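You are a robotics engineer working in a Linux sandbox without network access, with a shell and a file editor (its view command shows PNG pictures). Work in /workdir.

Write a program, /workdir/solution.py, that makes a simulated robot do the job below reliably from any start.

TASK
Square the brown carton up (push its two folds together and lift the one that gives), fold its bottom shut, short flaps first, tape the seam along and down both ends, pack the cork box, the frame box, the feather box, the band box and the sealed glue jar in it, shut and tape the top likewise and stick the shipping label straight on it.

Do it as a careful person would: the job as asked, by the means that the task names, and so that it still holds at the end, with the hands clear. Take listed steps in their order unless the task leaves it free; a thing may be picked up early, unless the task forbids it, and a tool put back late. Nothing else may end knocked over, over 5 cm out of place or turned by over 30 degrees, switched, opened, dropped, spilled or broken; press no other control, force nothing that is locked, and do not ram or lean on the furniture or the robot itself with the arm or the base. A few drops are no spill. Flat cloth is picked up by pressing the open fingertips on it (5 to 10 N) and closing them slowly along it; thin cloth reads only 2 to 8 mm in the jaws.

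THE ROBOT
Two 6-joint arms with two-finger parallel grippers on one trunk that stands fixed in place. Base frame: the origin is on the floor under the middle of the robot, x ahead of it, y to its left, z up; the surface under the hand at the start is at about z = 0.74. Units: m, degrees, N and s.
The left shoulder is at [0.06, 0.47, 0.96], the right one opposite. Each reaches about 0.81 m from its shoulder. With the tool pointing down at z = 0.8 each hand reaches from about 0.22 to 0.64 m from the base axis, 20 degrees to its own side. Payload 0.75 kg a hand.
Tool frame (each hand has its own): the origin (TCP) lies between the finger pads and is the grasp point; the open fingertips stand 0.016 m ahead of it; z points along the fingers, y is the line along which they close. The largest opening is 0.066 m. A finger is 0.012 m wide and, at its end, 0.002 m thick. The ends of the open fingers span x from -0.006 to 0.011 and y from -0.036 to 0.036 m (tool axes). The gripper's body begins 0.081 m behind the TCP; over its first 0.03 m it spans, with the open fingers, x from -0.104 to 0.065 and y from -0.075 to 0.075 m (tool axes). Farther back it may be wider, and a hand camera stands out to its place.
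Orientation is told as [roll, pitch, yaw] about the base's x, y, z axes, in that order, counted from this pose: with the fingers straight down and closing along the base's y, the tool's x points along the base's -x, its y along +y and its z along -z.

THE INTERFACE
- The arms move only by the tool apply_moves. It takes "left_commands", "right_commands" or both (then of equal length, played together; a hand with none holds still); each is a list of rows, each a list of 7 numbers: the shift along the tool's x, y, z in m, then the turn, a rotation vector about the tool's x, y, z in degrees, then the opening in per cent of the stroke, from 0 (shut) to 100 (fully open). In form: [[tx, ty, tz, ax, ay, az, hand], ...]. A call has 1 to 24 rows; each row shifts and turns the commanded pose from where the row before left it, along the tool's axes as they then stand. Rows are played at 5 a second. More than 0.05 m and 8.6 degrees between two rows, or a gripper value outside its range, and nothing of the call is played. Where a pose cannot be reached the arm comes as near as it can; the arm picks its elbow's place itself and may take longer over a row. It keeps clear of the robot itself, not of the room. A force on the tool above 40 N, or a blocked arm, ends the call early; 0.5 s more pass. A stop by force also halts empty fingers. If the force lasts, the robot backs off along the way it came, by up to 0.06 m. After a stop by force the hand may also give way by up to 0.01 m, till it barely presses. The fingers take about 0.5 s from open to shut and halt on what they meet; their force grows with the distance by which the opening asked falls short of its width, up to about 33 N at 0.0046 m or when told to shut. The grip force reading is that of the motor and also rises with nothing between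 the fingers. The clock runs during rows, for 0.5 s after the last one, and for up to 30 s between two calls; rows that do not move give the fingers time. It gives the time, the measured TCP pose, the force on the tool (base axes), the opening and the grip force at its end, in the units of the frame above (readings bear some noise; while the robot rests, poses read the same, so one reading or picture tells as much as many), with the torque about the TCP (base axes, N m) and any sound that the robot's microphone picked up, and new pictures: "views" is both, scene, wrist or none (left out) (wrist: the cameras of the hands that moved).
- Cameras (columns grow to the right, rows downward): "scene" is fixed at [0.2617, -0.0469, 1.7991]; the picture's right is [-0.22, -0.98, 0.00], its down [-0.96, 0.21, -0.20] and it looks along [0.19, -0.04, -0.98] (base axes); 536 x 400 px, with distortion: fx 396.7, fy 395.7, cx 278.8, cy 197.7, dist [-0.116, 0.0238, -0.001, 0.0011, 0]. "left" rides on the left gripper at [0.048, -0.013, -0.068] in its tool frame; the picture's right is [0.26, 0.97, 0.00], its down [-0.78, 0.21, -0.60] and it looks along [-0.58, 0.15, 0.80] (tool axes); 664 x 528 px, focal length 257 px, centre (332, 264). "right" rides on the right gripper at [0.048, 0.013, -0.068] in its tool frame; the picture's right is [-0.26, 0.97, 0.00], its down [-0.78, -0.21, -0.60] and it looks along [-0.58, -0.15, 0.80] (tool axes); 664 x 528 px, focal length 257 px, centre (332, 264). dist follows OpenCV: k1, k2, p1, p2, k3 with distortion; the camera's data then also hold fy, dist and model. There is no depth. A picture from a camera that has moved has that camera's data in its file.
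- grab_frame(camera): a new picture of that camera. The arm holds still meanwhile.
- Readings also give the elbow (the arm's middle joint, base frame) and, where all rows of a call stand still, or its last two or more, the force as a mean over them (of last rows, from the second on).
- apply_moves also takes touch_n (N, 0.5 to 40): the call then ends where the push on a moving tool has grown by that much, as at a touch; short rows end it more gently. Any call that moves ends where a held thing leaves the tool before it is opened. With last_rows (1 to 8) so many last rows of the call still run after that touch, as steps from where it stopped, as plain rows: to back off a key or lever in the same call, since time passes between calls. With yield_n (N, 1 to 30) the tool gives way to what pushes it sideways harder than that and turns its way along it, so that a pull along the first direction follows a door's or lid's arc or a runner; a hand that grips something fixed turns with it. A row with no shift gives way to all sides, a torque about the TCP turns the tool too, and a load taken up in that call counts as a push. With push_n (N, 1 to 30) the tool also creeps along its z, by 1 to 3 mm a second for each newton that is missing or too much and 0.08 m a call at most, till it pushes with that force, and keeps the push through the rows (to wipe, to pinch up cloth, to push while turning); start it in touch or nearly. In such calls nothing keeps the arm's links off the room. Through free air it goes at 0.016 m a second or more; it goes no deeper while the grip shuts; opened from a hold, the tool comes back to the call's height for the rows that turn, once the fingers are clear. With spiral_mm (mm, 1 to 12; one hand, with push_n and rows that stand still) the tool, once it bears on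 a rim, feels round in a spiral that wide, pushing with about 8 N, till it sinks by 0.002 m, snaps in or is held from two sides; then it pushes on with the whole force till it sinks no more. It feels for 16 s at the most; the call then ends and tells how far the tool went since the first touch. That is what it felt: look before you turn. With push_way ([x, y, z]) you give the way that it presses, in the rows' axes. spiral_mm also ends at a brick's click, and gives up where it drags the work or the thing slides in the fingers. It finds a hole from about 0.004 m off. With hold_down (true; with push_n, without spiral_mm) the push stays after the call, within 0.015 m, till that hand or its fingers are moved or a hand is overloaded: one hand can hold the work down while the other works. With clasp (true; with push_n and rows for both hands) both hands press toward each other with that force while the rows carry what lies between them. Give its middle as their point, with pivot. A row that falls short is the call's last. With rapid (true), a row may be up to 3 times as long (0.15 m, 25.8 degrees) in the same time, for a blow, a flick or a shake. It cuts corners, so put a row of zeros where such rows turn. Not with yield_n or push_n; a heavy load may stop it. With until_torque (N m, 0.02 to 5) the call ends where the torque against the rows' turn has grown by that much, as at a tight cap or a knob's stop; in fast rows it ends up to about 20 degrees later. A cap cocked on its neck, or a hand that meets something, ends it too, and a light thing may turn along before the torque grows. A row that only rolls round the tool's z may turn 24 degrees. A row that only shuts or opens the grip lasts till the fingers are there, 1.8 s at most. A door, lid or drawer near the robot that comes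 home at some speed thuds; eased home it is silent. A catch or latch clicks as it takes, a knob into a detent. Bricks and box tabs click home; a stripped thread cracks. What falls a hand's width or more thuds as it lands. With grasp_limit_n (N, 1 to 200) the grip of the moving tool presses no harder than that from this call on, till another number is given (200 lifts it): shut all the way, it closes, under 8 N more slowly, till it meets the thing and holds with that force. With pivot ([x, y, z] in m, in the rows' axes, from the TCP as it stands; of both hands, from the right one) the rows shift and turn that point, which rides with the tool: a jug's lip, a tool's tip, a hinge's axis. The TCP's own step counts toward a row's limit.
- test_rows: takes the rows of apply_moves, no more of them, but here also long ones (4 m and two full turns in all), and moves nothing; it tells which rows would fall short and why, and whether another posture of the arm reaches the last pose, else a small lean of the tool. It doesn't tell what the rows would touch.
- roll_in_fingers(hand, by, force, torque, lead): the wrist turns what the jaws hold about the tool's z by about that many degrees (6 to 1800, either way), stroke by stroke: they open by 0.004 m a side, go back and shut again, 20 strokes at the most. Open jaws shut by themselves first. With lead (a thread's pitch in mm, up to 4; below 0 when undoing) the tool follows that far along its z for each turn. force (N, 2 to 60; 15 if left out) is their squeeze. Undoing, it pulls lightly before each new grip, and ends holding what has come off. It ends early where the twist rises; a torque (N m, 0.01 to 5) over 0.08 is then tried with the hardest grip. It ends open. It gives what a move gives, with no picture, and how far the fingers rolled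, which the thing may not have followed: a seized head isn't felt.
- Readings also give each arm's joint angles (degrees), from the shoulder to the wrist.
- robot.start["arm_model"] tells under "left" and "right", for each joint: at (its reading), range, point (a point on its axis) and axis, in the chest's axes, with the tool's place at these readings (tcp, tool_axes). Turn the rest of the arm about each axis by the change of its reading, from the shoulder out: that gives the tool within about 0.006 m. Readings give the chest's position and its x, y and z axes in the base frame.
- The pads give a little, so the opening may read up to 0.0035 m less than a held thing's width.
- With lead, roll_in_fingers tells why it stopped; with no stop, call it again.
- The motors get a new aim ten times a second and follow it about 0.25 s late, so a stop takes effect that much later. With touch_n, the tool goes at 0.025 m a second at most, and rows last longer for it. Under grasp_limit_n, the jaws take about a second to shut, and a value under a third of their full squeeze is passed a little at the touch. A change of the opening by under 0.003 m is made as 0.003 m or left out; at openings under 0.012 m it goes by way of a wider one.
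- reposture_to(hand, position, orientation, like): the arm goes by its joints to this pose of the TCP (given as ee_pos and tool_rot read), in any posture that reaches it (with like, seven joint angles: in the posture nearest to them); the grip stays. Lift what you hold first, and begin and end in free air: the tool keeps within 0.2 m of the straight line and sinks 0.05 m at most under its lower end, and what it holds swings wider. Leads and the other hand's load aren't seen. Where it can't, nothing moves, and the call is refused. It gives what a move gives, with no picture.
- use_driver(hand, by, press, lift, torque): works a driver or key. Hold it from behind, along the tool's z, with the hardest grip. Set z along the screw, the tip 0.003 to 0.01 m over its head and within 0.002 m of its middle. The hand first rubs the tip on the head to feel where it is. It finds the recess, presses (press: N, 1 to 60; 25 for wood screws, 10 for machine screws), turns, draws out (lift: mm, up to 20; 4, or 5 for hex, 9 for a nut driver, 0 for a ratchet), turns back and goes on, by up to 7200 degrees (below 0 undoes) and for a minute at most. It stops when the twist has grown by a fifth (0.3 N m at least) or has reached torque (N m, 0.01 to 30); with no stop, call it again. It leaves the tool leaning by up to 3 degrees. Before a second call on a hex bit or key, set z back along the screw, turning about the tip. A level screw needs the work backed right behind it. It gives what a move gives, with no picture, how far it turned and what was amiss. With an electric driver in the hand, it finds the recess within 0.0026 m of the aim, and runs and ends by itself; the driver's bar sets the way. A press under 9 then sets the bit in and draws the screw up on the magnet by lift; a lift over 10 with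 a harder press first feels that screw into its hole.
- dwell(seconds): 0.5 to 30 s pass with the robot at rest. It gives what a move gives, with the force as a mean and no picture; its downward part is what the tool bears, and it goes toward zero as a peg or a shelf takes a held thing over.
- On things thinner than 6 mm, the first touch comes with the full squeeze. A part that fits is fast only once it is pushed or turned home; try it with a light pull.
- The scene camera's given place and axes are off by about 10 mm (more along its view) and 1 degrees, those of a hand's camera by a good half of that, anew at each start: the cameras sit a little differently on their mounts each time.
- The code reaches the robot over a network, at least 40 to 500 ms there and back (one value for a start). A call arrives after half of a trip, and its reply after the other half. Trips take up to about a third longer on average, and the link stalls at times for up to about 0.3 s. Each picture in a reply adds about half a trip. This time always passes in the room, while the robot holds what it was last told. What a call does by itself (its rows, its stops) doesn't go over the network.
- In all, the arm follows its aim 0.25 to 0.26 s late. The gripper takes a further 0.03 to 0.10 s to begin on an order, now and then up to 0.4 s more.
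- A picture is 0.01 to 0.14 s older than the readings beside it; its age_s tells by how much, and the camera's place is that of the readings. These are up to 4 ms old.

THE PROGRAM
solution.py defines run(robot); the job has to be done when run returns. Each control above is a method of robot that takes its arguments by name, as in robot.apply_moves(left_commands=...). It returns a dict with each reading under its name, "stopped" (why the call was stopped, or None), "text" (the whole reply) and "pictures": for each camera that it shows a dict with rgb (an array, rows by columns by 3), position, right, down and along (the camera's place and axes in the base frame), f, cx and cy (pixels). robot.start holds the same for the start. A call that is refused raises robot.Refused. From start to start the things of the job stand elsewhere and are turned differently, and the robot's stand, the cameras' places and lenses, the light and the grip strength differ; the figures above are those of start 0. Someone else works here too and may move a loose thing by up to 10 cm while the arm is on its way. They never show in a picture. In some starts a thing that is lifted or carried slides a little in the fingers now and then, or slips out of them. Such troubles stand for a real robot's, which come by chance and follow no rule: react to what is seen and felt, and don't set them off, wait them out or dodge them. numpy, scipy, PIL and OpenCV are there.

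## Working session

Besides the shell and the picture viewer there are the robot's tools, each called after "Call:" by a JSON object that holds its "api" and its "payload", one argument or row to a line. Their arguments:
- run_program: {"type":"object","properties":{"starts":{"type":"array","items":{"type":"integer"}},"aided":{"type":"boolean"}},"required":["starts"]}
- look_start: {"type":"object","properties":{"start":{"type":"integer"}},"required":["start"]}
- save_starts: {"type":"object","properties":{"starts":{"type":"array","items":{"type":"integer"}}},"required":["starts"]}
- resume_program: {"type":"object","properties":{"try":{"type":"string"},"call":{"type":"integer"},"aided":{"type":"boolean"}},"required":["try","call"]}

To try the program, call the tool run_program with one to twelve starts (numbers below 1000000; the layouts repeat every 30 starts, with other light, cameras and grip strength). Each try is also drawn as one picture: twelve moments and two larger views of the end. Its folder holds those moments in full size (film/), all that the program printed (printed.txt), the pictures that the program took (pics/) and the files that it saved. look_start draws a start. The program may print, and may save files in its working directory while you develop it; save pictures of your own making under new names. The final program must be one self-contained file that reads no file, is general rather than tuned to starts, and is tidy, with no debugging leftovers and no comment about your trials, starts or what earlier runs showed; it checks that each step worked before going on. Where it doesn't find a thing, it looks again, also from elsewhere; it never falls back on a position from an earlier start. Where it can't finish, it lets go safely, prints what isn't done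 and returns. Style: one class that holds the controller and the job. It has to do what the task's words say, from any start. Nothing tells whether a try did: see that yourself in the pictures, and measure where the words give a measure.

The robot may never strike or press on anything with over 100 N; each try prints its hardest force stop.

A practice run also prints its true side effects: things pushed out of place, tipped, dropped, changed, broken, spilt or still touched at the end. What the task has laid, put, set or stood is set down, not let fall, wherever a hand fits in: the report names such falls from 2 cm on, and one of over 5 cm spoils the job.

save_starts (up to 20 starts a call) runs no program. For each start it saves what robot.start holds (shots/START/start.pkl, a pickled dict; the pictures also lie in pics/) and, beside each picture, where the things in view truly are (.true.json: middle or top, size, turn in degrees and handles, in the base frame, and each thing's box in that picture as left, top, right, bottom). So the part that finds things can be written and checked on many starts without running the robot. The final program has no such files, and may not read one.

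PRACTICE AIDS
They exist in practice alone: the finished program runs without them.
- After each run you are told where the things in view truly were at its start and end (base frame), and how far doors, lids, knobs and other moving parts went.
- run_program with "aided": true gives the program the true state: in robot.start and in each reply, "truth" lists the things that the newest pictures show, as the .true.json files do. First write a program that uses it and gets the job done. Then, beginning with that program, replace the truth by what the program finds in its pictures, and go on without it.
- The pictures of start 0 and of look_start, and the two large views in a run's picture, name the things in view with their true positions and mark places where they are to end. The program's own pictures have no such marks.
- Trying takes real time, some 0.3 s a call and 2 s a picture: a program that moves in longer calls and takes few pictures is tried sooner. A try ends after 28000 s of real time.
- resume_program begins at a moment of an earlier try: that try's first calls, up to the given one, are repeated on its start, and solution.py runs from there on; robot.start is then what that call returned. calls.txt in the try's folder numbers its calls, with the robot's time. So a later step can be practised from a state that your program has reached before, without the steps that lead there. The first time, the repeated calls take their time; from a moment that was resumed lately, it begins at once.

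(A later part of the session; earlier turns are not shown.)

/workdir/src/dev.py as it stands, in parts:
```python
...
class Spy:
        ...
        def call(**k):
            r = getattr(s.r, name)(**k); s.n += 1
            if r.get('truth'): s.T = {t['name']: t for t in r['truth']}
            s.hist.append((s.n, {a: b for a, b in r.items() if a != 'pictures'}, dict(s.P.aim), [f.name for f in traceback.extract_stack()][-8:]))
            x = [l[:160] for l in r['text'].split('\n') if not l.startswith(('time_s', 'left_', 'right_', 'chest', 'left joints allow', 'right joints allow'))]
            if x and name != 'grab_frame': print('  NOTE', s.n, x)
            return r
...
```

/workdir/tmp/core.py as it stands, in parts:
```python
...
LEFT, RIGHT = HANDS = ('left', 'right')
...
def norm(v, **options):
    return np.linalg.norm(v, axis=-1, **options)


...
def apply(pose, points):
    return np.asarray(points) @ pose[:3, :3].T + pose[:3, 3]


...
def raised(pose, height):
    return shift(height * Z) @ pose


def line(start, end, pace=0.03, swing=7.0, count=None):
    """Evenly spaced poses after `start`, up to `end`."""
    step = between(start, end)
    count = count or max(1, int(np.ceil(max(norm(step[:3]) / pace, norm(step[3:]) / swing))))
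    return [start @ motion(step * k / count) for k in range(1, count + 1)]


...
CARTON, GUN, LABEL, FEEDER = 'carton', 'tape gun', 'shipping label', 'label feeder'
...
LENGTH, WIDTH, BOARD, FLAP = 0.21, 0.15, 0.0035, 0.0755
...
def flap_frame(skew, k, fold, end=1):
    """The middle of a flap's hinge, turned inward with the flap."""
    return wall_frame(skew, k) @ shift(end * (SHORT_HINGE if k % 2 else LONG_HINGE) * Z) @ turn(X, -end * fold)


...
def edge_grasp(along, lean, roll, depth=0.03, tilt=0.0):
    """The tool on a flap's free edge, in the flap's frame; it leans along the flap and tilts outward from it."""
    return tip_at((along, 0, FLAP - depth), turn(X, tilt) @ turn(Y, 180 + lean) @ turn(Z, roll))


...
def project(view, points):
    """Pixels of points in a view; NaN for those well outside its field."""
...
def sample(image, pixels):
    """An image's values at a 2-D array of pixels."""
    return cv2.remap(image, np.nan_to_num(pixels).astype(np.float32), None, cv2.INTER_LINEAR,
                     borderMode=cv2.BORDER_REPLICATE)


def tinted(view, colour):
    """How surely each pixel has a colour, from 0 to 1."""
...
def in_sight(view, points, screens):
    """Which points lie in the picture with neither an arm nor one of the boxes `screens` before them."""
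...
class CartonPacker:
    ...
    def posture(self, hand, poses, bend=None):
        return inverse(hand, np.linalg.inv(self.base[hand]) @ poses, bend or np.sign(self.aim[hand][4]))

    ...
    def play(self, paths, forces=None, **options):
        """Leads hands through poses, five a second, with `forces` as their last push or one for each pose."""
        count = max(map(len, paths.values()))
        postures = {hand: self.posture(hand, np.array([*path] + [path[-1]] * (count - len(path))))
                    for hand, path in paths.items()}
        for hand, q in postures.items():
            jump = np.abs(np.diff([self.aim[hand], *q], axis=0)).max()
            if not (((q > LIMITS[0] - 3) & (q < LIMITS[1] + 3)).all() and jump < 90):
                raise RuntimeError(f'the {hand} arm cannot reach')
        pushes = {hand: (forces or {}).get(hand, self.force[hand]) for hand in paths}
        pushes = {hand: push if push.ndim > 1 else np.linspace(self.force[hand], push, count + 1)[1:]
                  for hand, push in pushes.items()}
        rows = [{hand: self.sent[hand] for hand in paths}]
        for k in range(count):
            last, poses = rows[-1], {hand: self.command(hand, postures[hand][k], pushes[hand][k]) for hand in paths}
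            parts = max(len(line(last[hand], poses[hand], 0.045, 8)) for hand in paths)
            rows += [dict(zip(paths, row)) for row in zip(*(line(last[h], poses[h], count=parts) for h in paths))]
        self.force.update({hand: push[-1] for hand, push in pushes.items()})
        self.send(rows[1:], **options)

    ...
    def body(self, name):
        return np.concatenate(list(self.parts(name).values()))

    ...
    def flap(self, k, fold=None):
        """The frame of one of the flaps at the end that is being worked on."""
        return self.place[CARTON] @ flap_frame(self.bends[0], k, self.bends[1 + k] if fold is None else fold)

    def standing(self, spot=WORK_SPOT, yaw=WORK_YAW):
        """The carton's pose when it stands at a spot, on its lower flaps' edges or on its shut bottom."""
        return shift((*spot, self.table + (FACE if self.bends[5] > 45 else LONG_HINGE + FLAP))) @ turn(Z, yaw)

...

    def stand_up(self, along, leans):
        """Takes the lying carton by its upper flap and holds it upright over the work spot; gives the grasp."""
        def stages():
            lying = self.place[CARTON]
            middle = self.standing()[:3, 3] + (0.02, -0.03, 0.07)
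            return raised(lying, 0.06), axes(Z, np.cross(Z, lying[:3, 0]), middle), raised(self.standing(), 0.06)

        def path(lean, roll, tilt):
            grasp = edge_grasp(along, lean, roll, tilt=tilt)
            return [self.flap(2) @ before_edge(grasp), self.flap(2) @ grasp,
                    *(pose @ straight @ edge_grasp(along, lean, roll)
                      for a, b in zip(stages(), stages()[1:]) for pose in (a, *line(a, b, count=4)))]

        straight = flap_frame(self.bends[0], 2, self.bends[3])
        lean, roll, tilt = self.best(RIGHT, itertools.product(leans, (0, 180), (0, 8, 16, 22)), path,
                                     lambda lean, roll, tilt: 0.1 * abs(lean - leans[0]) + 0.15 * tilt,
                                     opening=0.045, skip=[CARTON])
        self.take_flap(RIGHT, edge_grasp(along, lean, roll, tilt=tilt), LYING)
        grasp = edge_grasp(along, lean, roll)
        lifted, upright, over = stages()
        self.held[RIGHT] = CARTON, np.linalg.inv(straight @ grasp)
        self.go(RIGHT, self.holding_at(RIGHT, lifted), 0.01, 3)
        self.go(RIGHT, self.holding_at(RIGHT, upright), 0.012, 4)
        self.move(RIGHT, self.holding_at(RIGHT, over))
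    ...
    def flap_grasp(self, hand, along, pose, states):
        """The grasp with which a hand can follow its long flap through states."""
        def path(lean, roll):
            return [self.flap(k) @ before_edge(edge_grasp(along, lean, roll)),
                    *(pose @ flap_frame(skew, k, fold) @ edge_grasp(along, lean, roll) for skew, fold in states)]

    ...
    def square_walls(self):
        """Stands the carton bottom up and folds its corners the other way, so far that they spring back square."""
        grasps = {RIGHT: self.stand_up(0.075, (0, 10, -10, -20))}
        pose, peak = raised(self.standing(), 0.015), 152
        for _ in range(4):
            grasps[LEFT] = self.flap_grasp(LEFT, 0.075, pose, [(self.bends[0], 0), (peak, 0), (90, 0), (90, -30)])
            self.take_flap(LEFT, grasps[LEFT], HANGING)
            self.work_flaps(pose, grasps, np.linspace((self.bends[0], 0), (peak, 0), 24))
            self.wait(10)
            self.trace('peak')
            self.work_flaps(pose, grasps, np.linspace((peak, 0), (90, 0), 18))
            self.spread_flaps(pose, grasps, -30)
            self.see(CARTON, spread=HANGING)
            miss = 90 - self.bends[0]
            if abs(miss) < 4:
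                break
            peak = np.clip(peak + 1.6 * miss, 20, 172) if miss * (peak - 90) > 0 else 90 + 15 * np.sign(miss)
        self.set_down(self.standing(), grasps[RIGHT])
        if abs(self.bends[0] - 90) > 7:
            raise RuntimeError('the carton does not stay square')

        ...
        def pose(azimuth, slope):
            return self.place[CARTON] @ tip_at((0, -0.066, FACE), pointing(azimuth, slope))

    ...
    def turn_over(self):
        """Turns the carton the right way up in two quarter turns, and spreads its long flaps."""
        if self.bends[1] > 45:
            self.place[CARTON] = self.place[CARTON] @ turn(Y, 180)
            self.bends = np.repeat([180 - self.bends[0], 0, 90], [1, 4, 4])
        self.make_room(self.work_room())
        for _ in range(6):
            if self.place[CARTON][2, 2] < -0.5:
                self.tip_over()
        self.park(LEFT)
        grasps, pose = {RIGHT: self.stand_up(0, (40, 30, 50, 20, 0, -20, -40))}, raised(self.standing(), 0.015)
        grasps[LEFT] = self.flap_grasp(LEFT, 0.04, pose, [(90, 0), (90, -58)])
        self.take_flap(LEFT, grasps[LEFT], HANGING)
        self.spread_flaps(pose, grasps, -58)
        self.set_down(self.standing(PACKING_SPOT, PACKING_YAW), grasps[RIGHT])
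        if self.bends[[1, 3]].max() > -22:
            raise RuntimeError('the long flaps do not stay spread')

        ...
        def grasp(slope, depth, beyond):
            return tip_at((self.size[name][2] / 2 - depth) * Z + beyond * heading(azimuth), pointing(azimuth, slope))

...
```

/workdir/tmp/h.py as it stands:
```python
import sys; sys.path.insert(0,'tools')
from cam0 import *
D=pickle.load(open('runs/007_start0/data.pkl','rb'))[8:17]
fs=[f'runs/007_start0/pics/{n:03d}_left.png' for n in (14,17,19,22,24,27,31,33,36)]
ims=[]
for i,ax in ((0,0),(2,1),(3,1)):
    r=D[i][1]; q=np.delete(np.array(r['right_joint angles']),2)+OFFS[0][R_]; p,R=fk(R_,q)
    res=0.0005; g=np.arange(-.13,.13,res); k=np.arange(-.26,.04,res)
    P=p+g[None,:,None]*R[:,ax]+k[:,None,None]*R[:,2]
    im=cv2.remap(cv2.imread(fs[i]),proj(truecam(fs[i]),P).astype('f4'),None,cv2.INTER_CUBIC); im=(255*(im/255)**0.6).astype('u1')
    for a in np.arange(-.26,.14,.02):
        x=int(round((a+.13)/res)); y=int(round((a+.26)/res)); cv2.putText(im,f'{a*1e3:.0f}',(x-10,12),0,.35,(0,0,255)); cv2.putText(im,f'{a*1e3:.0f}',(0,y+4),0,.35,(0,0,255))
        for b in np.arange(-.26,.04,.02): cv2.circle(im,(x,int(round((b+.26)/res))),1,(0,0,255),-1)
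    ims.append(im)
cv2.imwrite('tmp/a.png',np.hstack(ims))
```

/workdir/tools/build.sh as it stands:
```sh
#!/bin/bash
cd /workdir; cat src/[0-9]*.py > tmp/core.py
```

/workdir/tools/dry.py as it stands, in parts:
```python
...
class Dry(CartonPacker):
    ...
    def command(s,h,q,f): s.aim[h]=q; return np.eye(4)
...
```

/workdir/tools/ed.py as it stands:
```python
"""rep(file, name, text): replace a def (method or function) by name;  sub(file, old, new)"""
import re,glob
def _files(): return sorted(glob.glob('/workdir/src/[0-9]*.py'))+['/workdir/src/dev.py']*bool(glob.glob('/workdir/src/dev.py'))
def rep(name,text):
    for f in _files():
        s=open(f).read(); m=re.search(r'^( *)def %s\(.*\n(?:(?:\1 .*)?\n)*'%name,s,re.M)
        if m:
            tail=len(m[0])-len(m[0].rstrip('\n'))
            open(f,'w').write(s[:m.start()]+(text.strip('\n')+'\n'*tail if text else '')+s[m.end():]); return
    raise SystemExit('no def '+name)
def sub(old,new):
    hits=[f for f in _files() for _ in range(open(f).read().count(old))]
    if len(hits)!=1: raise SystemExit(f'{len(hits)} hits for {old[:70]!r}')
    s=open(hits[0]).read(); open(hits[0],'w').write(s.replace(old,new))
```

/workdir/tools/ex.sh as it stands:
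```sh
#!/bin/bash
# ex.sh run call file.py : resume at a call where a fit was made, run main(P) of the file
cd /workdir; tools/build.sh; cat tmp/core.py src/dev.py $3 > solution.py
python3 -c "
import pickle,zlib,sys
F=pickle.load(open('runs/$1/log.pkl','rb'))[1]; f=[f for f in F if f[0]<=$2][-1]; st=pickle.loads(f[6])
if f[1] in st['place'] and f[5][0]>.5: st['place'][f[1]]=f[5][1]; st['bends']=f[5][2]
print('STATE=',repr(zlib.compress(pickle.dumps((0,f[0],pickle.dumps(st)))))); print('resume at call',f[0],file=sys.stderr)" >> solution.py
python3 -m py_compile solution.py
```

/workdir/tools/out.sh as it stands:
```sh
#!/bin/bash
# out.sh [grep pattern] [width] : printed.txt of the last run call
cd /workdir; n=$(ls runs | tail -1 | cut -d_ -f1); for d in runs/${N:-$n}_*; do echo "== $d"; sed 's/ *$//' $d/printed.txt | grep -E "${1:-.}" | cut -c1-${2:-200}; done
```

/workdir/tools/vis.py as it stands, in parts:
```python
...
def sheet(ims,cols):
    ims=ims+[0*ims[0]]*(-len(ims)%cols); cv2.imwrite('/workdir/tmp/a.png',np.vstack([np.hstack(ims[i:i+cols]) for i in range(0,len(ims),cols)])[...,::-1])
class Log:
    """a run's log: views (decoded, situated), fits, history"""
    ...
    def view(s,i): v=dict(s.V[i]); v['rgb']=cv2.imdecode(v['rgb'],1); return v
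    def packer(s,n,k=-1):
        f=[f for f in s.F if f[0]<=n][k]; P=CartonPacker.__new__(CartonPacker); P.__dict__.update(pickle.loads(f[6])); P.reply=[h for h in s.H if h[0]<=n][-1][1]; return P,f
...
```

```bash
cd /workdir; cat tools/h.py; python3 tools/h.py 084_start0 352 354; tail -2 runs/084_start0/calls.txt | cut -c1-1500
```

```text
"""h.py run first last [hands]: readings"""
import sys; sys.path.insert(0,'/workdir/tools')
from vis import *
L=Log(sys.argv[1]); P,_=L.packer(10**6); F=lambda v,k=1:','.join('%.0f'%(x*k) for x in v)
for n,r,aim,st in L.H:
    if int(sys.argv[2])<=n<=int(sys.argv[3]) and 'left_ee_pos' in r:
        P.reply=r; P.aim=aim
        print(n,'t%.0f'%r['time_s'],'/'.join([s for s in st if s not in('call','send','play','<listcomp>')][-2:]),*[f"| {h[0]} {F(P.goal(h)[:3,3],1e3)} e {F(P.tool(h)[:3,3]-P.goal(h)[:3,3],1e3)} F {F(r[h+'_ft_force'])} g{P.gap(h)*1e3:.1f}" for h in HANDS if h[0] in (sys.argv[4] if len(sys.argv)>4 else 'lr')])
352 t876 take_flap/trim | l 399,-40,913 e 0,0,1 F 6,-11,-0 g45.2 | r 350,-196,922 e -2,1,-0 F 0,2,1 g2.3
353 t878 take_flap/grip | l 399,-40,913 e 0,0,1 F 5,-7,-1 g2.3 | r 350,-196,922 e -2,1,-0 F 2,2,0 g2.3
354 t881 spread_flaps/work_flaps | l 432,-0,893 e -7,-7,12 F 1,-2,2 g2.7 | r 316,-235,893 e 7,9,13 F 6,4,-1 g2.7
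353 877.8 s apply_moves
354 880.9 s apply_moves
```

```bash
cd /workdir; cat > tmp/t.py <<'EOF'
import sys; sys.path.insert(0,'/workdir/tools')
from vis import *
L=Log('084_start0')
for n,r,aim,st in L.H[-3:]:
    print(n,r['right_joint angles'],aim['right'].round(),r['left_joint angles'],aim['left'].round())
print(L.H[-1][1]['text'])
P,_=L.packer(10**6); pose=raised(P.standing(),.015)
for f in np.linspace(0,-58,14): print(round(f),P.posture(RIGHT,pose@flap_frame(90,2,f)@edge_grasp(0,0,0)).round())
EOF
python3 tmp/t.py
```

```text
352 [44.4, 12.7, 0.0, 101.2, -0.9, 66.3, 82.8] [ 44.  12. 101.  -0.  67.  81.] [59.4, 37.4, 0.0, 67.2, -13.6, 50.0, 29.2] [ 60.  38.  67. -13.  49.  28.]
353 [44.4, 12.7, 0.0, 101.2, -0.9, 66.3, 82.8] [ 44.  12. 101.  -0.  67.  81.] [59.4, 37.4, 0.0, 67.2, -13.6, 50.0, 29.2] [ 60.  38.  67. -13.  49.  28.]
354 [37.7, -8.5, 0.0, 143.8, 64.5, 10.8, 15.1] [ 33.  -4. 155. 148.  32. -73.] [41.7, 34.9, 0.0, 84.0, 63.0, 41.2, -27.0] [ 38.  39.  86.  83.  47. -41.]
time_s: 880.9
left_ee_pos: [0.4191, -0.0074, 0.9017]
left_tool_rot: [-48.4, -19.7, -17.2]
left_ft_force: [1.0, -2.2, 1.5]
left_moment: [0.34, -0.36, -0.02]
left_grip_width: 0.0027
left_gripper_force: 33.1
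left_joint angles: [41.7, 34.9, 0.0, 84.0, 63.0, 41.2, -27.0]
left_elbow: [0.2249, 0.3231, 1.1717]
right_ee_pos: [0.318, -0.228, 0.9012]
right_tool_rot: [41.0, 0.4, -37.9]
right_ft_force: [6.1, 4.4, -1.4]
right_moment: [-0.25, 0.36, 0.18]
right_grip_width: 0.0027
right_gripper_force: 32.8
right_joint angles: [37.7, -8.5, 0.0, 143.8, 64.5, 10.8, 15.1]
right_elbow: [0.072, -0.4611, 1.2652]
right hand out of reach, approached as far as the arm can: row 11 (row 11: the arm can't take that pose from this posture; short by 0.005 m and 2.0 degrees)
left joints allow a turn about the tool's z of: [150.0, -200.0]
right joints allow a turn about the tool's z of: [160.0, -190.0]
chest position: [-0.0001, 0.0, 0.9601]
chest axes: [[1.0, 0.0, 0.0], [0.0, 1.0, 0.0], [0.0, 0.0, 1.0]]
0 [ 44.  12. 101.  -0.  67.  81.]
-4 [ 44.   9. 106.   1.  61.  80.]
-9 [ 43.   6. 111.   2.  55.  79.]
-13 [ 43.   3. 115.   3.  49.  78.]
-18 [ 42.  -0. 120.   5.  42.  76.]
-22 [ 41.  -3. 125.   7.  36.  73.]
-27 [ 40.  -5. 129.  11.  30.  69.]
-31 [ 40.  -6. 133.  17.  23.  63.]
-36 [ 39.  -8. 138.  28.  17.  51.]
-40 [ 38.  -9. 142.  52.  12.  27.]
-45 [ 37.  -9. 145.  91.  11. -13.]
-49 [ 35.  -8. 149. 124.  16. -46.]
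-54 [ 34.  -6. 152. 140.  23. -63.]
-58 [ 33.  -4. 155. 148.  32. -73.]
```

```bash
cd /workdir; cat > tmp/e.py <<'EOF'
import sys; sys.path.insert(0,'tools')
from ed import *
sub('''        for k in range(count):
            last, poses = rows[-1], {hand: self.command(hand, postures[hand][k], pushes[hand][k]) for hand in paths}
            parts = max(len(line(last[hand], poses[hand], 0.045, 8)) for hand in paths)
''','''        for k in range(count):
            swing = max(np.abs(postures[hand][k] - self.aim[hand]).max() for hand in paths)
            last, poses = rows[-1], {hand: self.command(hand, postures[hand][k], pushes[hand][k]) for hand in paths}
            parts = max(int(swing / 13) + 1, *(len(line(last[hand], poses[hand], 0.045, 8)) for hand in paths))
''')
sub("def stand_up(self, along, leans):","def stand_up(self, along, states):")
sub('''"""Takes the lying carton by its upper flap and holds it upright over the work spot; gives the grasp."""''',
'''"""The right hand takes the carton by its flap and holds it upright over the work spot.

        Gives the grasp, one with which the hand can follow the flap through states.
        """''')
sub('''for pose in (a, *line(a, b, count=4)))]
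''','''for pose in (a, *line(a, b, count=4))),
                    *(self.standing() @ flap_frame(skew, 2, fold) @ edge_grasp(along, lean, roll)
                      for skew, fold in states)]
''')
sub("itertools.product(leans, (0, 180), (0, 8, 16, 22))","itertools.product(range(-40, 41, 10), (0, 180), (0, 8, 16, 22))")
sub("0.1 * abs(lean - leans[0])","0.1 * abs(lean)")
sub('''        grasps = {RIGHT: self.stand_up(0.075, (0, 10, -10, -20))}
        pose, peak = raised(self.standing(), 0.015), 152
''','''        pose, peak = raised(self.standing(), 0.015), 152
        states = [(self.bends[0], 0), (peak, 0), (90, 0), (90, -15), (90, -30)]
        grasps = {RIGHT: self.stand_up(0.075, states)}
''')
sub("[(self.bends[0], 0), (peak, 0), (90, 0), (90, -30)])","states)")
sub('''        grasps, pose = {RIGHT: self.stand_up(0, (40, 30, 50, 20, 0, -20, -40))}, raised(self.standing(), 0.015)
        grasps[LEFT] = self.flap_grasp(LEFT, 0.04, pose, [(90, 0), (90, -58)])
''','''        pose, states = raised(self.standing(), 0.015), np.linspace((90, 0), (90, -58), 8)
        grasps = {RIGHT: self.stand_up(0, states), LEFT: self.flap_grasp(LEFT, 0.04, pose, states)}
''')
EOF
python3 tmp/e.py; tools/build.sh; V=1 W=700 python3 tools/dry.py 2 5 0 7 11 6| sed 's/HIT fold_long_flaps:15[0-9]* r -[0-9]* -7//g'; cat > exp/g1.py <<'EOF'
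def main(P): return 5
EOF
tools/ex.sh 084_start0 331 exp/g1.py
```

```text
0 6s c245 p85 (0.38,-0.19,100) (-10,0,16) (40,180) (20,0) (28,0,0) (20,180) (20,0,0) (-1,) (1,)   r:tap (125,45) (10,0,8) (30,180)
7 5s c227 p78 (0.38,-0.19,100) (-20,0,8) (40,180) (20,0) (28,0,0) (20,180) (20,0,0) (-1,) (1,)   r:tap (125,45) HIT clasp:1683 r -12 -50 (10,0,8) (30,180)
11 4s c228 p78 (0.38,-0.19,100) (-20,0,8) (40,180) (20,0) (28,0,0) (20,180) (20,0,0) (-1,) (1,)   r:tap (125,45) HIT carry:1667 r -11 -50 HIT clasp:1683 r -13 -37 (10,0,8) (30,180)
6 6s c278 p99 (0.38,-0.19,100) (-10,0,16) (40,180) (20,0) (28,0,0) (20,180) (20,0,0) (-1,) (1,)   r:tap (125,45) HIT carry:1667 l -11 -16 (10,0,8) (30,180)resume at call 331
```

Call:
{"api": "resume_program", "payload": {
  "try": "084_start0",
  "call": 331,
  "aided": true
}}

```text
start 0: the program ran to its end; ended at 1678 s after 372 calls; force stops 0; side effects: none; picture: runs/085_start0/film.png
truly, at the start (base frame, m): brown carton middle [0.39, -0.174, 0.742], turned -68.0 degrees; cork box middle [0.325, 0.031, 0.753], turned 174.0 degrees; brown carton inside top [0.348, -0.191, 0.818], turned -68.0 degrees; frame box middle [0.448, 0.032, 0.76], turned 171.0 degrees; feather box middle [0.336, 0.216, 0.755], turned 150.0 degrees; band box middle [0.481, 0.24, 0.754], turned 179.0 degrees; sealed glue jar middle [0.467, 0.149, 0.759], turned -27.0 degrees; shipping label middle [0.568, 0.125, 0.815], turned -110.0 degrees; brown carton left bottom flap middle [0.3, -0.178, 0.748], turned to 0.0 degrees (shut 90.0, open 0.0); brown carton left wall middle [0.378, -0.146, 0.748], turned to 2.0 degrees (shut 90.0, open 0.0); brown carton front bottom flap middle [0.307, -0.208, 0.742], turned to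 0.0 degrees (shut 90.0, open 0.0); brown carton left top flap middle [0.457, -0.115, 0.748], turned to 0.0 degrees (shut 90.0, open 0.0); brown carton front top flap middle [0.472, -0.141, 0.742], turned to 0.0 degrees (shut 90.0, open 0.0); brown carton back bottom flap middle [0.363, -0.347, 0.751], turned to 0.0 degrees (shut 90.0, open 0.0); brown carton back wall middle [0.446, -0.313, 0.751], turned to 178.0 degrees (shut 90.0, open 0.0); label feeder middle [0.593, 0.116, 0.777], turned -110.0 degrees
truly, at the end (base frame, m): brown carton middle [0.44, -0.07, 0.793], turned -41.0 degrees; cork box middle [0.441, -0.137, 0.761], turned -126.0 degrees; brown carton inside top [0.39, -0.129, 0.748], turned -41.0 degrees; frame box middle [0.411, -0.116, 0.799], turned -127.0 degrees; feather box middle [0.388, -0.095, 0.762], turned -129.0 degrees; band box middle [0.399, -0.191, 0.762], turned -41.0 degrees; sealed glue jar middle [0.348, -0.149, 0.765], turned 56.0 degrees; shipping label middle [0.568, 0.125, 0.815], turned -110.0 degrees; brown carton back top flap middle [0.332, -0.205, 0.876], turned to -29.1 degrees (shut 90.0, open 0.0); brown carton left top flap middle [0.34, -0.085, 0.835], turned to 97.4 degrees (shut 90.0, open 0.0); brown carton left wall middle [0.311, -0.061, 0.793], turned to 87.9 degrees (shut 90.0, open 0.0); brown carton front top flap middle [0.451, -0.057, 0.877], turned to -27.8 degrees (shut 90.0, open 0.0); brown carton right top flap middle [0.444, -0.176, 0.841], turned to 88.1 degrees (shut 90.0, open 0.0); brown carton back wall middle [0.344, -0.191, 0.792], turned to 92.1 degrees (shut 90.0, open 0.0); brown carton left bottom flap middle [0.341, -0.085, 0.746], turned to 89.7 degrees (shut 90.0, open 0.0); brown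 carton right wall middle [0.473, -0.2, 0.793], turned to 87.9 degrees (shut 90.0, open 0.0)
truly, parts that move: brown carton left bottom flap turns from 90 (shut) to 0 (open) degrees: 0 at the start, 0 to 90 on the way, 89.7 at the end; brown carton left wall turns from 90 (shut) to 0 (open) degrees: 2 at the start, 2 to 87.9 on the way, 87.9 at the end; brown carton front bottom flap turns from 90 (shut) to 0 (open) degrees: 0 at the start, 0 to 90.3 on the way, 89.9 at the end; brown carton left top flap turns from 90 (shut) to 0 (open) degrees: 0 at the start, -0.1 to 160.3 on the way, 97.4 at the end; brown carton front top flap turns from 90 (shut) to 0 (open) degrees: 0 at the start, -55.9 to 1.2 on the way, -27.8 at the end; brown carton back bottom flap turns from 90 (shut) to 0 (open) degrees: 0 at the start, 0 to 90.2 on the way, 89.8 at the end; brown carton back wall turns from 90 (shut) to 0 (open) degrees: 178 at the start, 92.1 to 178 on the way, 92.1 at the end; brown carton right bottom flap turns from 90 (shut) to 0 (open) degrees: 90 at the start, 89.6 to 90 on the way, 89.7 at the end
```

```bash
cd /workdir; tools/out.sh . 200
```

```text
== runs/085_start0
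STEP 5 turn the carton over call 331 11:13:04 cpu 0 pics 0
  339 see carto sh0.90 x1 d4 at 423,-130,821/108 nz0 err -2,-3,-1/-0.3 sq 88(95) bb90 rb90
  351 see carto sh0.81 x1 d10 at 390,-133,804/-37 nz87 err 0,-1,-1/-0.7 sq 88(93) bb90 bt-2
  356 spread at 390,-132,805/-37 nz89 err 0,-2,-2/-0.4 sq 88(93) bb90 fb90 bt-54 ft-56 l e-2,-1,-1 F-0,-2,2 r e-0,-2,-2 F-0,2,2
  364 see carto sh0.84 x1 d4 at 383,-188,795/-80 nz90 err -1,0,-0/-0.4 sq 88(92) bb90 bt-29 ft-28
STEP 6 pack the cork box call 364 11:14:25 cpu 2 pics 7
  369 see cork  sh0.89 x1 d0 err 0,-0,0/-1
  372 see cork  sh0.89 x1 d0 err 0,-0,0/-1
  385 see cork  sh0.89 x1 d1 err -1,-0,0/-1
  391 see cork  sh0.88 x1 d1 err 0,1,0/-1
  394 see cork  sh0.89 x1 d1 err -0,0,0/-0
  401 see carto sh0.77 x1 d4 at 383,-188,795/-80 nz90 err -4,-1,-0/0.2 sq 88(91) fb90 rb90 bb90 ft-28 bt-29
  406 down err -1,1,-2/-1 tilt5 r e-1,-0,1 F0,2,3
  409 fit 0.85 err -1,2,-0/-1 r e-2,-0,-0 F1,2,-4
STEP 7 pack the feather box call 410 11:15:33 cpu 5 pics 23
  414 see feath sh0.84 x1 d0 err 0,-0,-0/-0
  417 see feath sh0.89 x1 d0 err 0,-0,-0/-1
  429 see feath sh0.89 x1 d1 err -0,-0,-0/-0
  435 see feath sh0.86 x1 d1 err -1,1,-0/-0
  438 see feath sh0.88 x1 d0 err -1,1,-0/0
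  445 see carto sh0.77 x1 d1 at 383,-188,795/-80 nz90 err -4,-1,-1/0.6 sq 88(91) fb90 lb90 rb90 ft-28 bt-29
  450 down err -0,0,-2/-1 tilt5 r e1,-1,1 F1,2,3
  453 fit 0.84 err -0,1,0/-1 tilt7 r e-1,-1,-1 F-1,-0,-4
STEP 8 pack the band box call 454 11:16:50 cpu 8 pics 39
  458 see band  sh0.81 x1 d1 err 1,-0,0/-0
  461 see band  sh0.87 x1 d0 err 0,-0,0/-0
  474 see band  sh0.85 x1 d1 err -1,0,0/-0
  480 see band  sh0.89 x1 d1 err -0,1,0/0
  483 see band  sh0.87 x1 d0 err -1,1,0/0
  490 see carto sh0.79 x1 d4 at 383,-188,795/-80 nz90 err -0,-0,-1/0.2 sq 88(91) bb90 rb90 bt-29 ft-28
  495 down err -3,0,-2/-0 tilt6 r e0,0,1 F1,2,2
  498 fit 0.72 err -4,1,-0/-0 r e-1,-1,-0 F-0,-0,-4
STEP 9 pack the glue jar call 499 11:18:07 cpu 13 pics 55
  504 see glue  sh0.93 x1 d1 err 1,-1,-0/0
  507 see glue  sh0.91 x1 d0 err 1,-1,-0/0
  520 see glue  sh0.79 x1 d5 err -1,-0,-0/0
  526 see glue  sh0.72 x1 d3 err 2,0,-0/0
  529 see glue  sh0.71 x1 d0 err 2,-0,-0/0
  537 see carto sh0.80 x1 d0 at 383,-188,795/-80 nz90 err -1,-1,-1/0.1 sq 88(91) bb90 lb90 bt-29 ft-28
  542 down err -5,-0,-3/-0 tilt4 r e0,1,2 F1,1,2
  545 fit 0.49 err -5,2,2/-0 tilt9 r e-0,-1,1 F-2,-1,-4
STEP 10 pack the frame box call 546 11:19:33 cpu 18 pics 71
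  552 see frame sh0.90 x1 d0 err -0,-0,-0/-0
  555 see frame sh0.90 x1 d0 err -1,-0,-0/-0
  567 see frame sh0.90 x1 d3 err -1,-0,-0/-0
  573 see frame sh0.88 x1 d1 err -0,0,-0/0
  576 see frame sh0.90 x1 d0 err -0,0,-0/0
  583 see carto sh0.76 x1 d1 at 383,-188,795/-80 nz90 err -2,-1,-1/0.3 sq 88(91) fb90 rb90 ft-28 bt-29
  588 down err -1,-0,-3/-1 tilt3 r e3,1,3 F2,1,5
  591 fit 0.85 err 0,3,-1/-1 tilt9 r e1,2,-1 F-1,-0,-5
STEP 11 fold the short top flaps call 592 11:20:54 cpu 22 pics 87
  593 see carto sh0.76 x1 d2 at 383,-188,795/-80 nz90 err -3,-1,-0/0.6 sq 88(91) fb90 lb90 rb90 ft-28 bt-29
  595 see carto sh0.78 x1 d3 at 383,-188,795/-80 nz90 err -1,0,-1/-0.2 sq 88(92) bb90 rb90 bt-29 ft-28
  603 see carto sh0.70 x1 d5 at 395,-132,795/-37 nz90 err -1,0,-0/-0.3 sq 88(92) bb90 bt-29 ft-28
  606 see carto sh0.67 x1 d1 at 395,-132,795/-37 nz90 err -0,0,-0/-0.5 sq 88(92) bb90 rb90 bt-29 ft-28
  612 see carto sh0.71 x1 d1 at 395,-131,795/-37 nz90 err -0,-1,-0/-0.0 sq 88(92) bb90 rb90 bt-29
  613 short at 396,-133,795/-38 nz90 err -2,0,-0/0.2 sq 88(92) lb90 bb90 lt34 bt-29 l e-11,1,-15 F-10,17,0 r e1,-1,-0 F-1,-3,2
  NOTE 617 ['stopped in row 3 (left hand): the held thing left the tool; the commanded pose is now the measured one']
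  619 pinch at 398,-128,795/-39 nz90 err -3,-4,-1/1.7 sq 88(92) lb90 bb90 fb90 lt156 bt-29 l e-2,-0,-6 F7,-11,-6 r e-0,4,0 F1,-1,1
  623 [((0.86), 92), ((0.87), 65), ((0.86), 35), ((0.82), 10)] at 398,-129,795/-39 nz90 err -3,-4,-1/1.6 sq 88(92) lb90 bt-29 lt93 ft-28 l e-0,1,2 F4,-8,-1 r e-1,-1,-7 F4,2,-3
  626 see carto sh0.78 x1 d2 at 398,-129,795/-39 nz90 err -0,-1,-1/-0.4 sq 88(93) fb90 lb90 ft-28 lt93 bt-29
  631 see carto sh0.76 x1 d2 at 398,-128,795/-39 nz90 err -0,1,-1/-0.6 sq 88(93) fb90 lb90 ft-29 lt93 bt-29
  632 short at 394,-128,795/-40 nz90 err 3,1,-1/0.5 sq 88(93) fb90 rb90 lb90 ft-30 rt20 lt93 bt-29 l e-3,0,-4 F-2,1,4 r e10,-7,2 F14,3,0
  NOTE 635 ['stopped in row 3 (right hand): the held thing left the tool; the commanded pose is now the measured one']
  638 pinch at 390,-129,795/-41 nz90 err 7,2,-1/1.3 sq 88(93) rb90 fb90 bb90 rt145 ft-29 lt93 l e-5,-2,-4 F1,-2,1 r e-5,6,-0 F-3,1,2
  642 [((0.77), 91), ((0.78), 65), ((0.76), 34), ((0.75), 16)] at 391,-129,795/-41 nz90 err 7,2,-1/1.2 sq 88(93) rb90 bb90 ft-28 rt87 bt-29 lt93 l e-0,1,-2 F-1,-0,-4 r e-1,0,-0 F-1,0,-5
  645 see carto sh0.72 x1 d1 at 391,-129,795/-41 nz90 err -0,0,-1/-0.3 sq 88(92) bb90 rb90 bt-29 rt87 lt93 ft-28
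  651 see carto sh0.78 x1 d1 at 391,-128,795/-41 nz89 err -1,-1,-1/-0.2 sq 88(92) bb90 rb90 bt-29 rt87 lt93
  652 short at 392,-128,795/-41 nz90 err -1,-1,-1/-0.2 sq 88(92) lb90 bb90 bt-29 lt93 rt87 l e1,-0,-2 F-7,11,-1 r e2,1,1 F2,1,1
  NOTE 655 ['stopped in row 3 (left hand): the held thing left the tool; the commanded pose is now the measured one']
  NOTE 657 ['stopped in row 3 (left hand): the held thing left the tool; the commanded pose is now the measured one']
  659 pinch at 393,-130,795/-40 nz90 err -2,1,-1/-0.4 sq 88(92) lb90 bb90 lt156 bt-29 rt87 l e1,-3,1 F7,-10,-2 r e3,-2,-0 F0,-1,-1
  663 [((0.89), 92), ((0.89), 65), ((0.9), 34), ((0.9), 10)] at 393,-131,795/-40 nz90 err -2,1,-1/-0.4 sq 88(92) lb90 bt-29 lt94 rt87 ft-28 l e2,-0,1 F3,-6,-1 r e-2,-1,-4 F3,2,-4
  666 see carto sh0.75 x1 d2 at 393,-131,795/-40 nz90 err -1,-1,-2/-0.4 sq 88(92) lb90 ft-28 lt94 rt87 bt-29
  671 see carto sh0.73 x1 d2 at 393,-131,795/-40 nz90 err -0,1,-2/-0.7 sq 88(93) bb90 rb90 ft-28 lt94 rt87 bt-29
  672 short at 393,-131,795/-40 nz90 err -0,1,-2/-0.7 sq 88(93) rb90 bb90 ft-28 rt87 lt94 bt-29 l e-2,1,-2 F-8,8,-0 r e2,-0,-5 F9,5,-1
  677 pinch at 394,-131,795/-40 nz90 err -1,2,-2/-0.7 sq 88(93) rb90 bb90 rt146 ft-28 lt94 bt-29 l e-2,0,-2 F-3,3,0 r e-2,4,-1 F-9,-2,4
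  681 [((0.76), 92), ((0.76), 65), ((0.74), 34), ((0.75), 17)] at 394,-131,795/-40 nz90 err -1,2,-2/-0.8 sq 88(93) rb90 bb90 rt88 ft-28 bt-29 lt94 l e-0,2,-3 F-1,1,-4 r e-0,-0,-5 F-1,0,-3
  685 see carto sh0.73 x1 d1 at 394,-131,795/-40 nz90 err -1,0,-1/-0.3 sq 88(92) bb90 rb90 bt-29 rt88 lt94 ft-28
  691 see carto sh0.79 x1 d0 at 394,-130,795/-40 nz89 err -1,-1,-1/-0.2 sq 88(92) bb90 rb90 bt-29 rt88 lt94
  692 short at 394,-130,795/-40 nz89 err -1,-1,-1/-0.2 sq 88(92) lb90 bb90 bt-29 lt94 rt88 l e-0,0,2 F-7,13,-2 r e1,1,1 F3,1,-1
  NOTE 695 ['stopped in row 3 (left hand): the held thing left the tool; the commanded pose is now the measured one']
  NOTE 697 ['stopped in row 3 (left hand): the held thing left the tool; the commanded pose is now the measured one']
  699 pinch at 397,-132,796/-40 nz90 err -4,1,-1/0.1 sq 88(92) lb90 bb90 lt160 bt-29 rt88 l e1,-3,3 F3,-4,-1 r e2,-1,1 F0,1,0
  703 [((0.9), 92), ((0.91), 65), ((0.9), 35), ((0.85), 10)] at 396,-132,795/-41 nz90 err -3,1,-1/0.4 sq 88(92) lb90 bt-29 lt97 ft-28 rt88 l e0,-0,1 F1,-2,-4 r e-2,1,-2 F2,1,-4
ERR 703 RuntimeError('the short flaps do not stay down') ['fold_short_flaps:1545']
END 11:26:14 cpu 35 pics 128
```

```bash
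cd /workdir; cat tools/vis.py; python3 - <<'EOF'
import cv2,numpy as np
ims=[]
for r,n in (('083',195),('083',216),('085',623),('085',642)):
    row=[]
    for c in ('scene','left','right'):
        im=cv2.imread(f'/workdir/runs/{r}_start0/pics/{n:03d}_{c}.png')
        if c=='scene': im=im[130:290,200:400]
        row.append(cv2.resize(im,(375,300),interpolation=cv2.INTER_AREA))
    ims.append(np.vstack(row))
cv2.imwrite('/workdir/tmp/a.png',np.hstack(ims))
EOF
```

```text
import sys,pickle,time,os,glob; sys.path.insert(0,'/workdir/tmp')
from core import *
np.set_printoptions(precision=3,suppress=True,linewidth=200)
def overlay(P,v,names,crop=None,size=400,full=False):
    S=3; im=cv2.resize(v['rgb'],None,fx=S,fy=S,interpolation=cv2.INTER_CUBIC); A=[]
    for n in names:
        parts={c:P.pose_of(n)@b for c,b in P.parts(n).items()}
        for c,b in parts.items():
            if not c: continue
            sm=edge_points(b,.005); scr=np.concatenate([P.obstacles([n]),*(x for k,x in parts.items() if k!=c)])
            if full: q=on_boxes(b,*sm[:2]); px=project(v,q[in_sight(v,q,np.concatenate([scr,b]))])
            else: i,px,nr=outline(v,b,sm,scr)
            A+=list(px)
            for p in px: cv2.circle(im,tuple(np.int32((p+.5)*S)),1,(0,255,255),-1)
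    if crop and len(A):
        A=np.array(A); m=(A.min(0)+A.max(0))/2*S; r=np.ptp(A,axis=0).max()/2*S+30; k=size/2/r
        return cv2.warpAffine(cv2.GaussianBlur(im,(0,0),max(.01,.4/k-.3)),np.array([[k,0,size/2-k*m[0]],[0,k,size/2-k*m[1]]]),(size,size))
    return cv2.resize(im,(size,size) if crop else (size,size*4//5),interpolation=cv2.INTER_AREA)
def sheet(ims,cols):
    ims=ims+[0*ims[0]]*(-len(ims)%cols); cv2.imwrite('/workdir/tmp/a.png',np.vstack([np.hstack(ims[i:i+cols]) for i in range(0,len(ims),cols)])[...,::-1])
class Log:
    """a run's log: views (decoded, situated), fits, history"""
    def __init__(s,run):
        s.d=glob.glob(f'/workdir/runs/{run}')[0]; s.V,s.F,s.H=pickle.load(open(s.d+'/log.pkl','rb'))
    def view(s,i): v=dict(s.V[i]); v['rgb']=cv2.imdecode(v['rgb'],1); return v
    def packer(s,n,k=-1):
        f=[f for f in s.F if f[0]<=n][k]; P=CartonPacker.__new__(CartonPacker); P.__dict__.update(pickle.loads(f[6])); P.reply=[h for h in s.H if h[0]<=n][-1][1]; return P,f
    def show(s,n,crop=True,size=400,full=False,k=-1):
        P,f=s.packer(n,k); P.place[f[1]]=f[5][1]; P.bends=f[5][2]; P.held={h:x for h,x in P.held.items() if x[0]!=f[1]}
        return [overlay(P,s.view(i),[f[1]],crop,size,full) for i in f[2]]
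if __name__=='__main__':
    L=Log(sys.argv[1]); S=int(os.environ.get('S',360)); ims=[i for n in sys.argv[2:] for i in L.show(int(n),not os.environ.get('WIDE'),S,bool(os.environ.get('FULL')),int(os.environ.get('K',-1)))]; sheet(ims,min(len(ims),1500//S))[ WARN:0@0.010] global loadsave.cpp:275 findDecoder imread_('/workdir/runs/083_start0/pics/195_scene.png'): can't open/read file: check file path/integrity
Traceback (most recent call last):
  File "<stdin>", line 7, in <module>
TypeError: 'NoneType' object is not subscriptable
```

View /workdir/tmp/a.png

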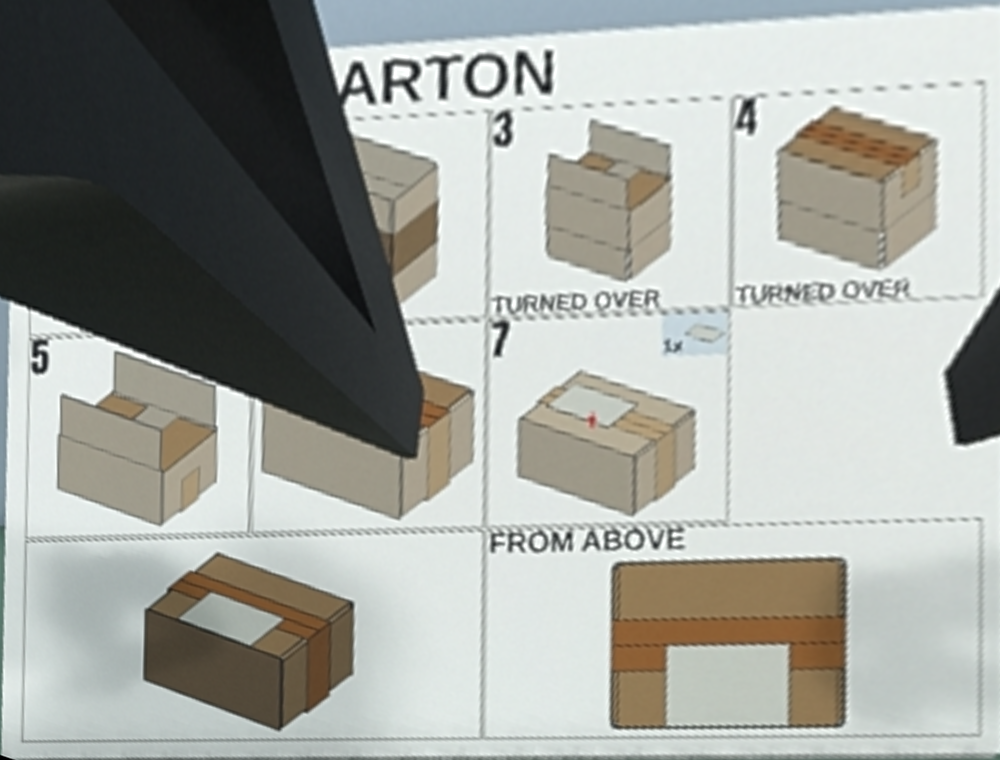

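```bash
cd /workdir; cat > tools/pic.py <<'EOF'
"""pic.py run:call[cams]... : logged views (cams: letters of s,l,r); env S = height"""
import sys; sys.path.insert(0,'/workdir/tools')
from vis import *
import re
S=int(os.environ.get('S',300)); ims=[]; logs={}
for a in sys.argv[1:]:
    if ':' in a: run,a=a.split(':')
    n,c=re.match(r'(\d+)(\w*)',a).groups(); L=logs[run]=logs.get(run) or Log(run)
    for i,v in enumerate(L.V):
        if v['n']==int(n) and v['camera'][0] in (c or 'slr'):
            im=L.view(i)['rgb']
            if v['camera']=='scene' and not os.environ.get('WIDE'): im=im[100:320,170:445]
            ims.append(cv2.resize(im,(S*5//4,S),interpolation=cv2.INTER_AREA if len(im)>S else cv2.INTER_CUBIC))
sheet(ims,min(len(ims),int(os.environ.get('C',1500//(S*5//4)))))
EOF
C=3 S=270 python3 tools/pic.py 083_start0:195 216 085_start0:623 642
```

```text
(no output)
```

View /workdir/tmp/a.png

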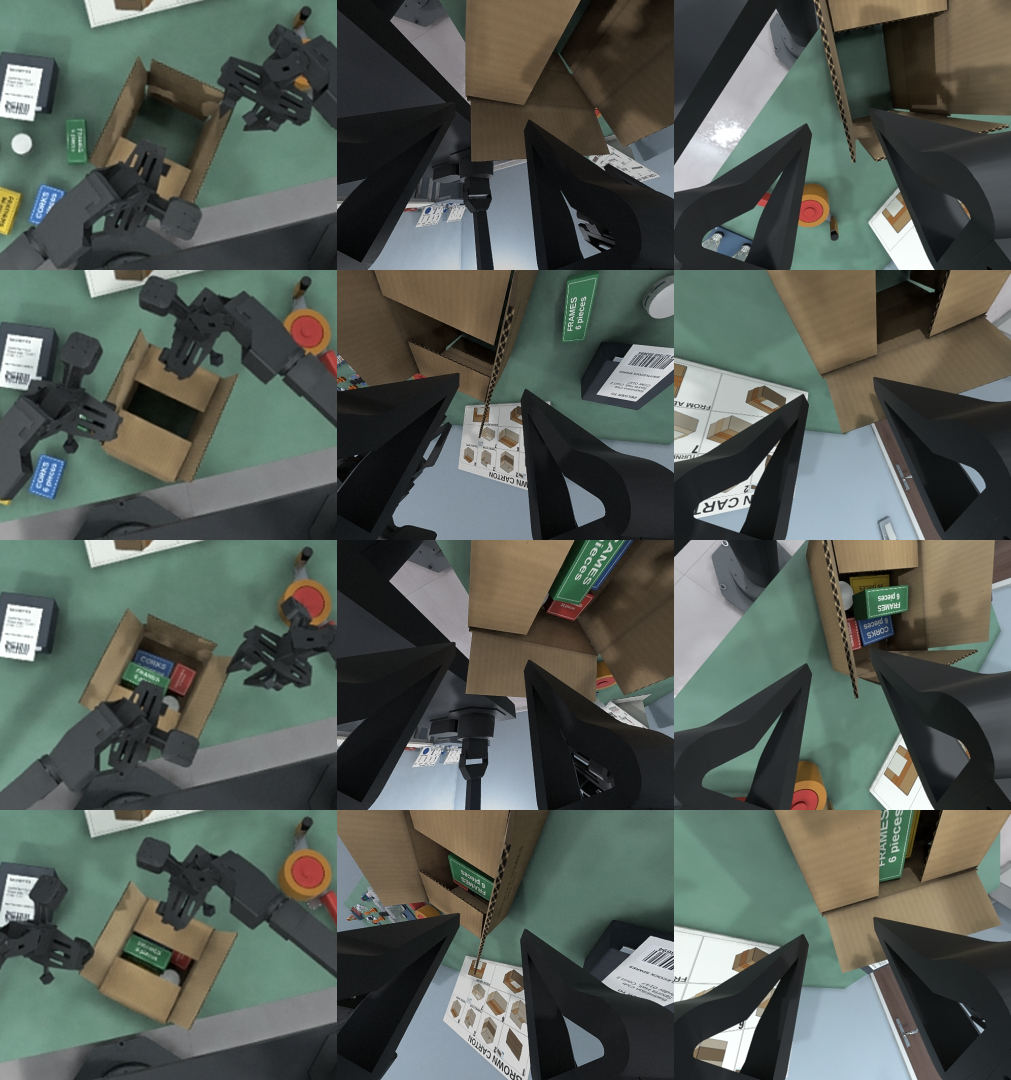

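```bash
cd /workdir; cat > tmp/e.py <<'EOF'
import sys; sys.path.insert(0,'tools')
from ed import *
rep('check_flap','''
    def see_fold(self, k, views):
        """How far a flap is folded: where its rim lies on the sharpest contrast."""
        half = (WIDTH if k % 2 else LENGTH) / 2 - 0.002
        rim = np.vstack([np.linspace((-half, -BOARD / 2, FLAP), (half, -BOARD / 2, FLAP), 40),
                         *(np.linspace((x, -BOARD / 2, 0.025), (x, -BOARD / 2, FLAP), 14) for x in (-half, half))])
        outward = 0.002 * np.repeat([Z, -X, X], [40, 14, 14], axis=0)
        screens = np.delete(self.place[CARTON] @ self.body(CARTON), 3 * k + 1, 0)
        folds = np.arange(-50, 116)
        scores = np.zeros(len(folds))
        for (i, fold), view in itertools.product(enumerate(folds), views):
            points = apply(self.flap(k, fold), [rim - outward, rim + outward])
            pixels = project(view, points)
            inside, outside = sample(view['rgb'], pixels).astype(float)
            contrast = np.minimum(norm(inside - outside) / 40, 1) * sample(tinted(view, 'card'), pixels)[0]
            scores[i] += (contrast - 0.2)[in_sight(view, points[0], screens)].sum()
        self.scores = np.convolve(scores, np.hanning(9) / 4, 'same')
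        return folds[np.convolve(scores, np.hanning(9), 'same').argmax()]
''')
EOF
python3 tmp/e.py; tools/build.sh; cat > tmp/t.py <<'EOF'
import sys; sys.path.insert(0,'/workdir/tools')
from vis import *
for run,calls in (('083_start0',(172,195,216,221,234)),('085_start0',(351,623,642,663,703)),('081_start0',None),('082_start0',None)):
    L=Log(run)
    for n in calls or sorted({f[0] for f in L.F if len(f[2])==3}):
        fs=[f for f in L.F if f[0]==n]; P,f=L.packer(n,-len(fs)); P.place[CARTON]=f[5][1]; P.bends=f[5][2]; V=[L.view(i) for i in f[2]]; T=V[0]['truth']; out=[]; t=time.time()
        for k in range(4):
            a=P.see_fold(k,V); s=P.scores; out.append(f'{a}({s.max():.0f}/{s[np.abs(np.arange(-50,116)-a)>12].max():.0f})')
        print(run,n,out,{k[13]+k.split()[3][0]:round(t['now']) for k,t in sorted(T.items()) if 'flap' in k and abs(t['now'])>2},round(time.time()-t,1))
EOF
python3 tmp/t.py
```

```text
083_start0 172 ['-12(4/-4)', '81(8/3)', '-11(6/-3)', '40(19/14)'] {'bb': -12, 'fb': -14, 'rb': -4} 0.9
083_start0 195 ['-10(0/-2)', '86(78/18)', '-11(23/9)', '40(6/-1)'] {'bb': -12, 'fb': -14, 'rb': 85} 0.9
083_start0 216 ['-12(25/1)', '85(99/40)', '70(1/-1)', '91(83/47)'] {'bb': -12, 'fb': -14, 'lb': 90, 'rb': 85} 0.8
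083_start0 221 ['88(11/9)', '73(47/43)', '-11(22/10)', '86(56/25)'] {'bb': -12, 'fb': -14, 'lb': 90, 'rb': 85} 0.8
083_start0 234 ['92(45/10)', '42(8/1)', '92(41/28)', '87(2/0)'] {'bb': 90, 'fb': 90, 'lb': 90, 'rb': 90} 0.7
085_start0 351 ['3(4/1)', '96(13/10)', '4(3/2)', '5(13/10)'] {'bb': 90, 'bt': -2} 0.5
085_start0 623 ['-24(12/-2)', '94(75/9)', '-28(27/10)', '33(12/11)'] {'bt': -29, 'ft': -28, 'lb': 90, 'lt': 93} 0.7
085_start0 642 ['-26(36/12)', '93(89/34)', '-27(12/5)', '88(106/53)'] {'bb': 90, 'bt': -29, 'ft': -28, 'lt': 93, 'rb': 90, 'rt': 87} 1.0
085_start0 663 ['-24(11/-1)', '94(76/18)', '-29(33/10)', '88(105/64)'] {'bt': -29, 'ft': -28, 'lb': 90, 'lt': 94, 'rt': 87} 1.2
085_start0 703 ['-23(12/0)', '98(74/28)', '-29(32/10)', '89(98/66)'] {'bt': -29, 'ft': -28, 'lb': 90, 'lt': 97, 'rt': 88} 0.7
```

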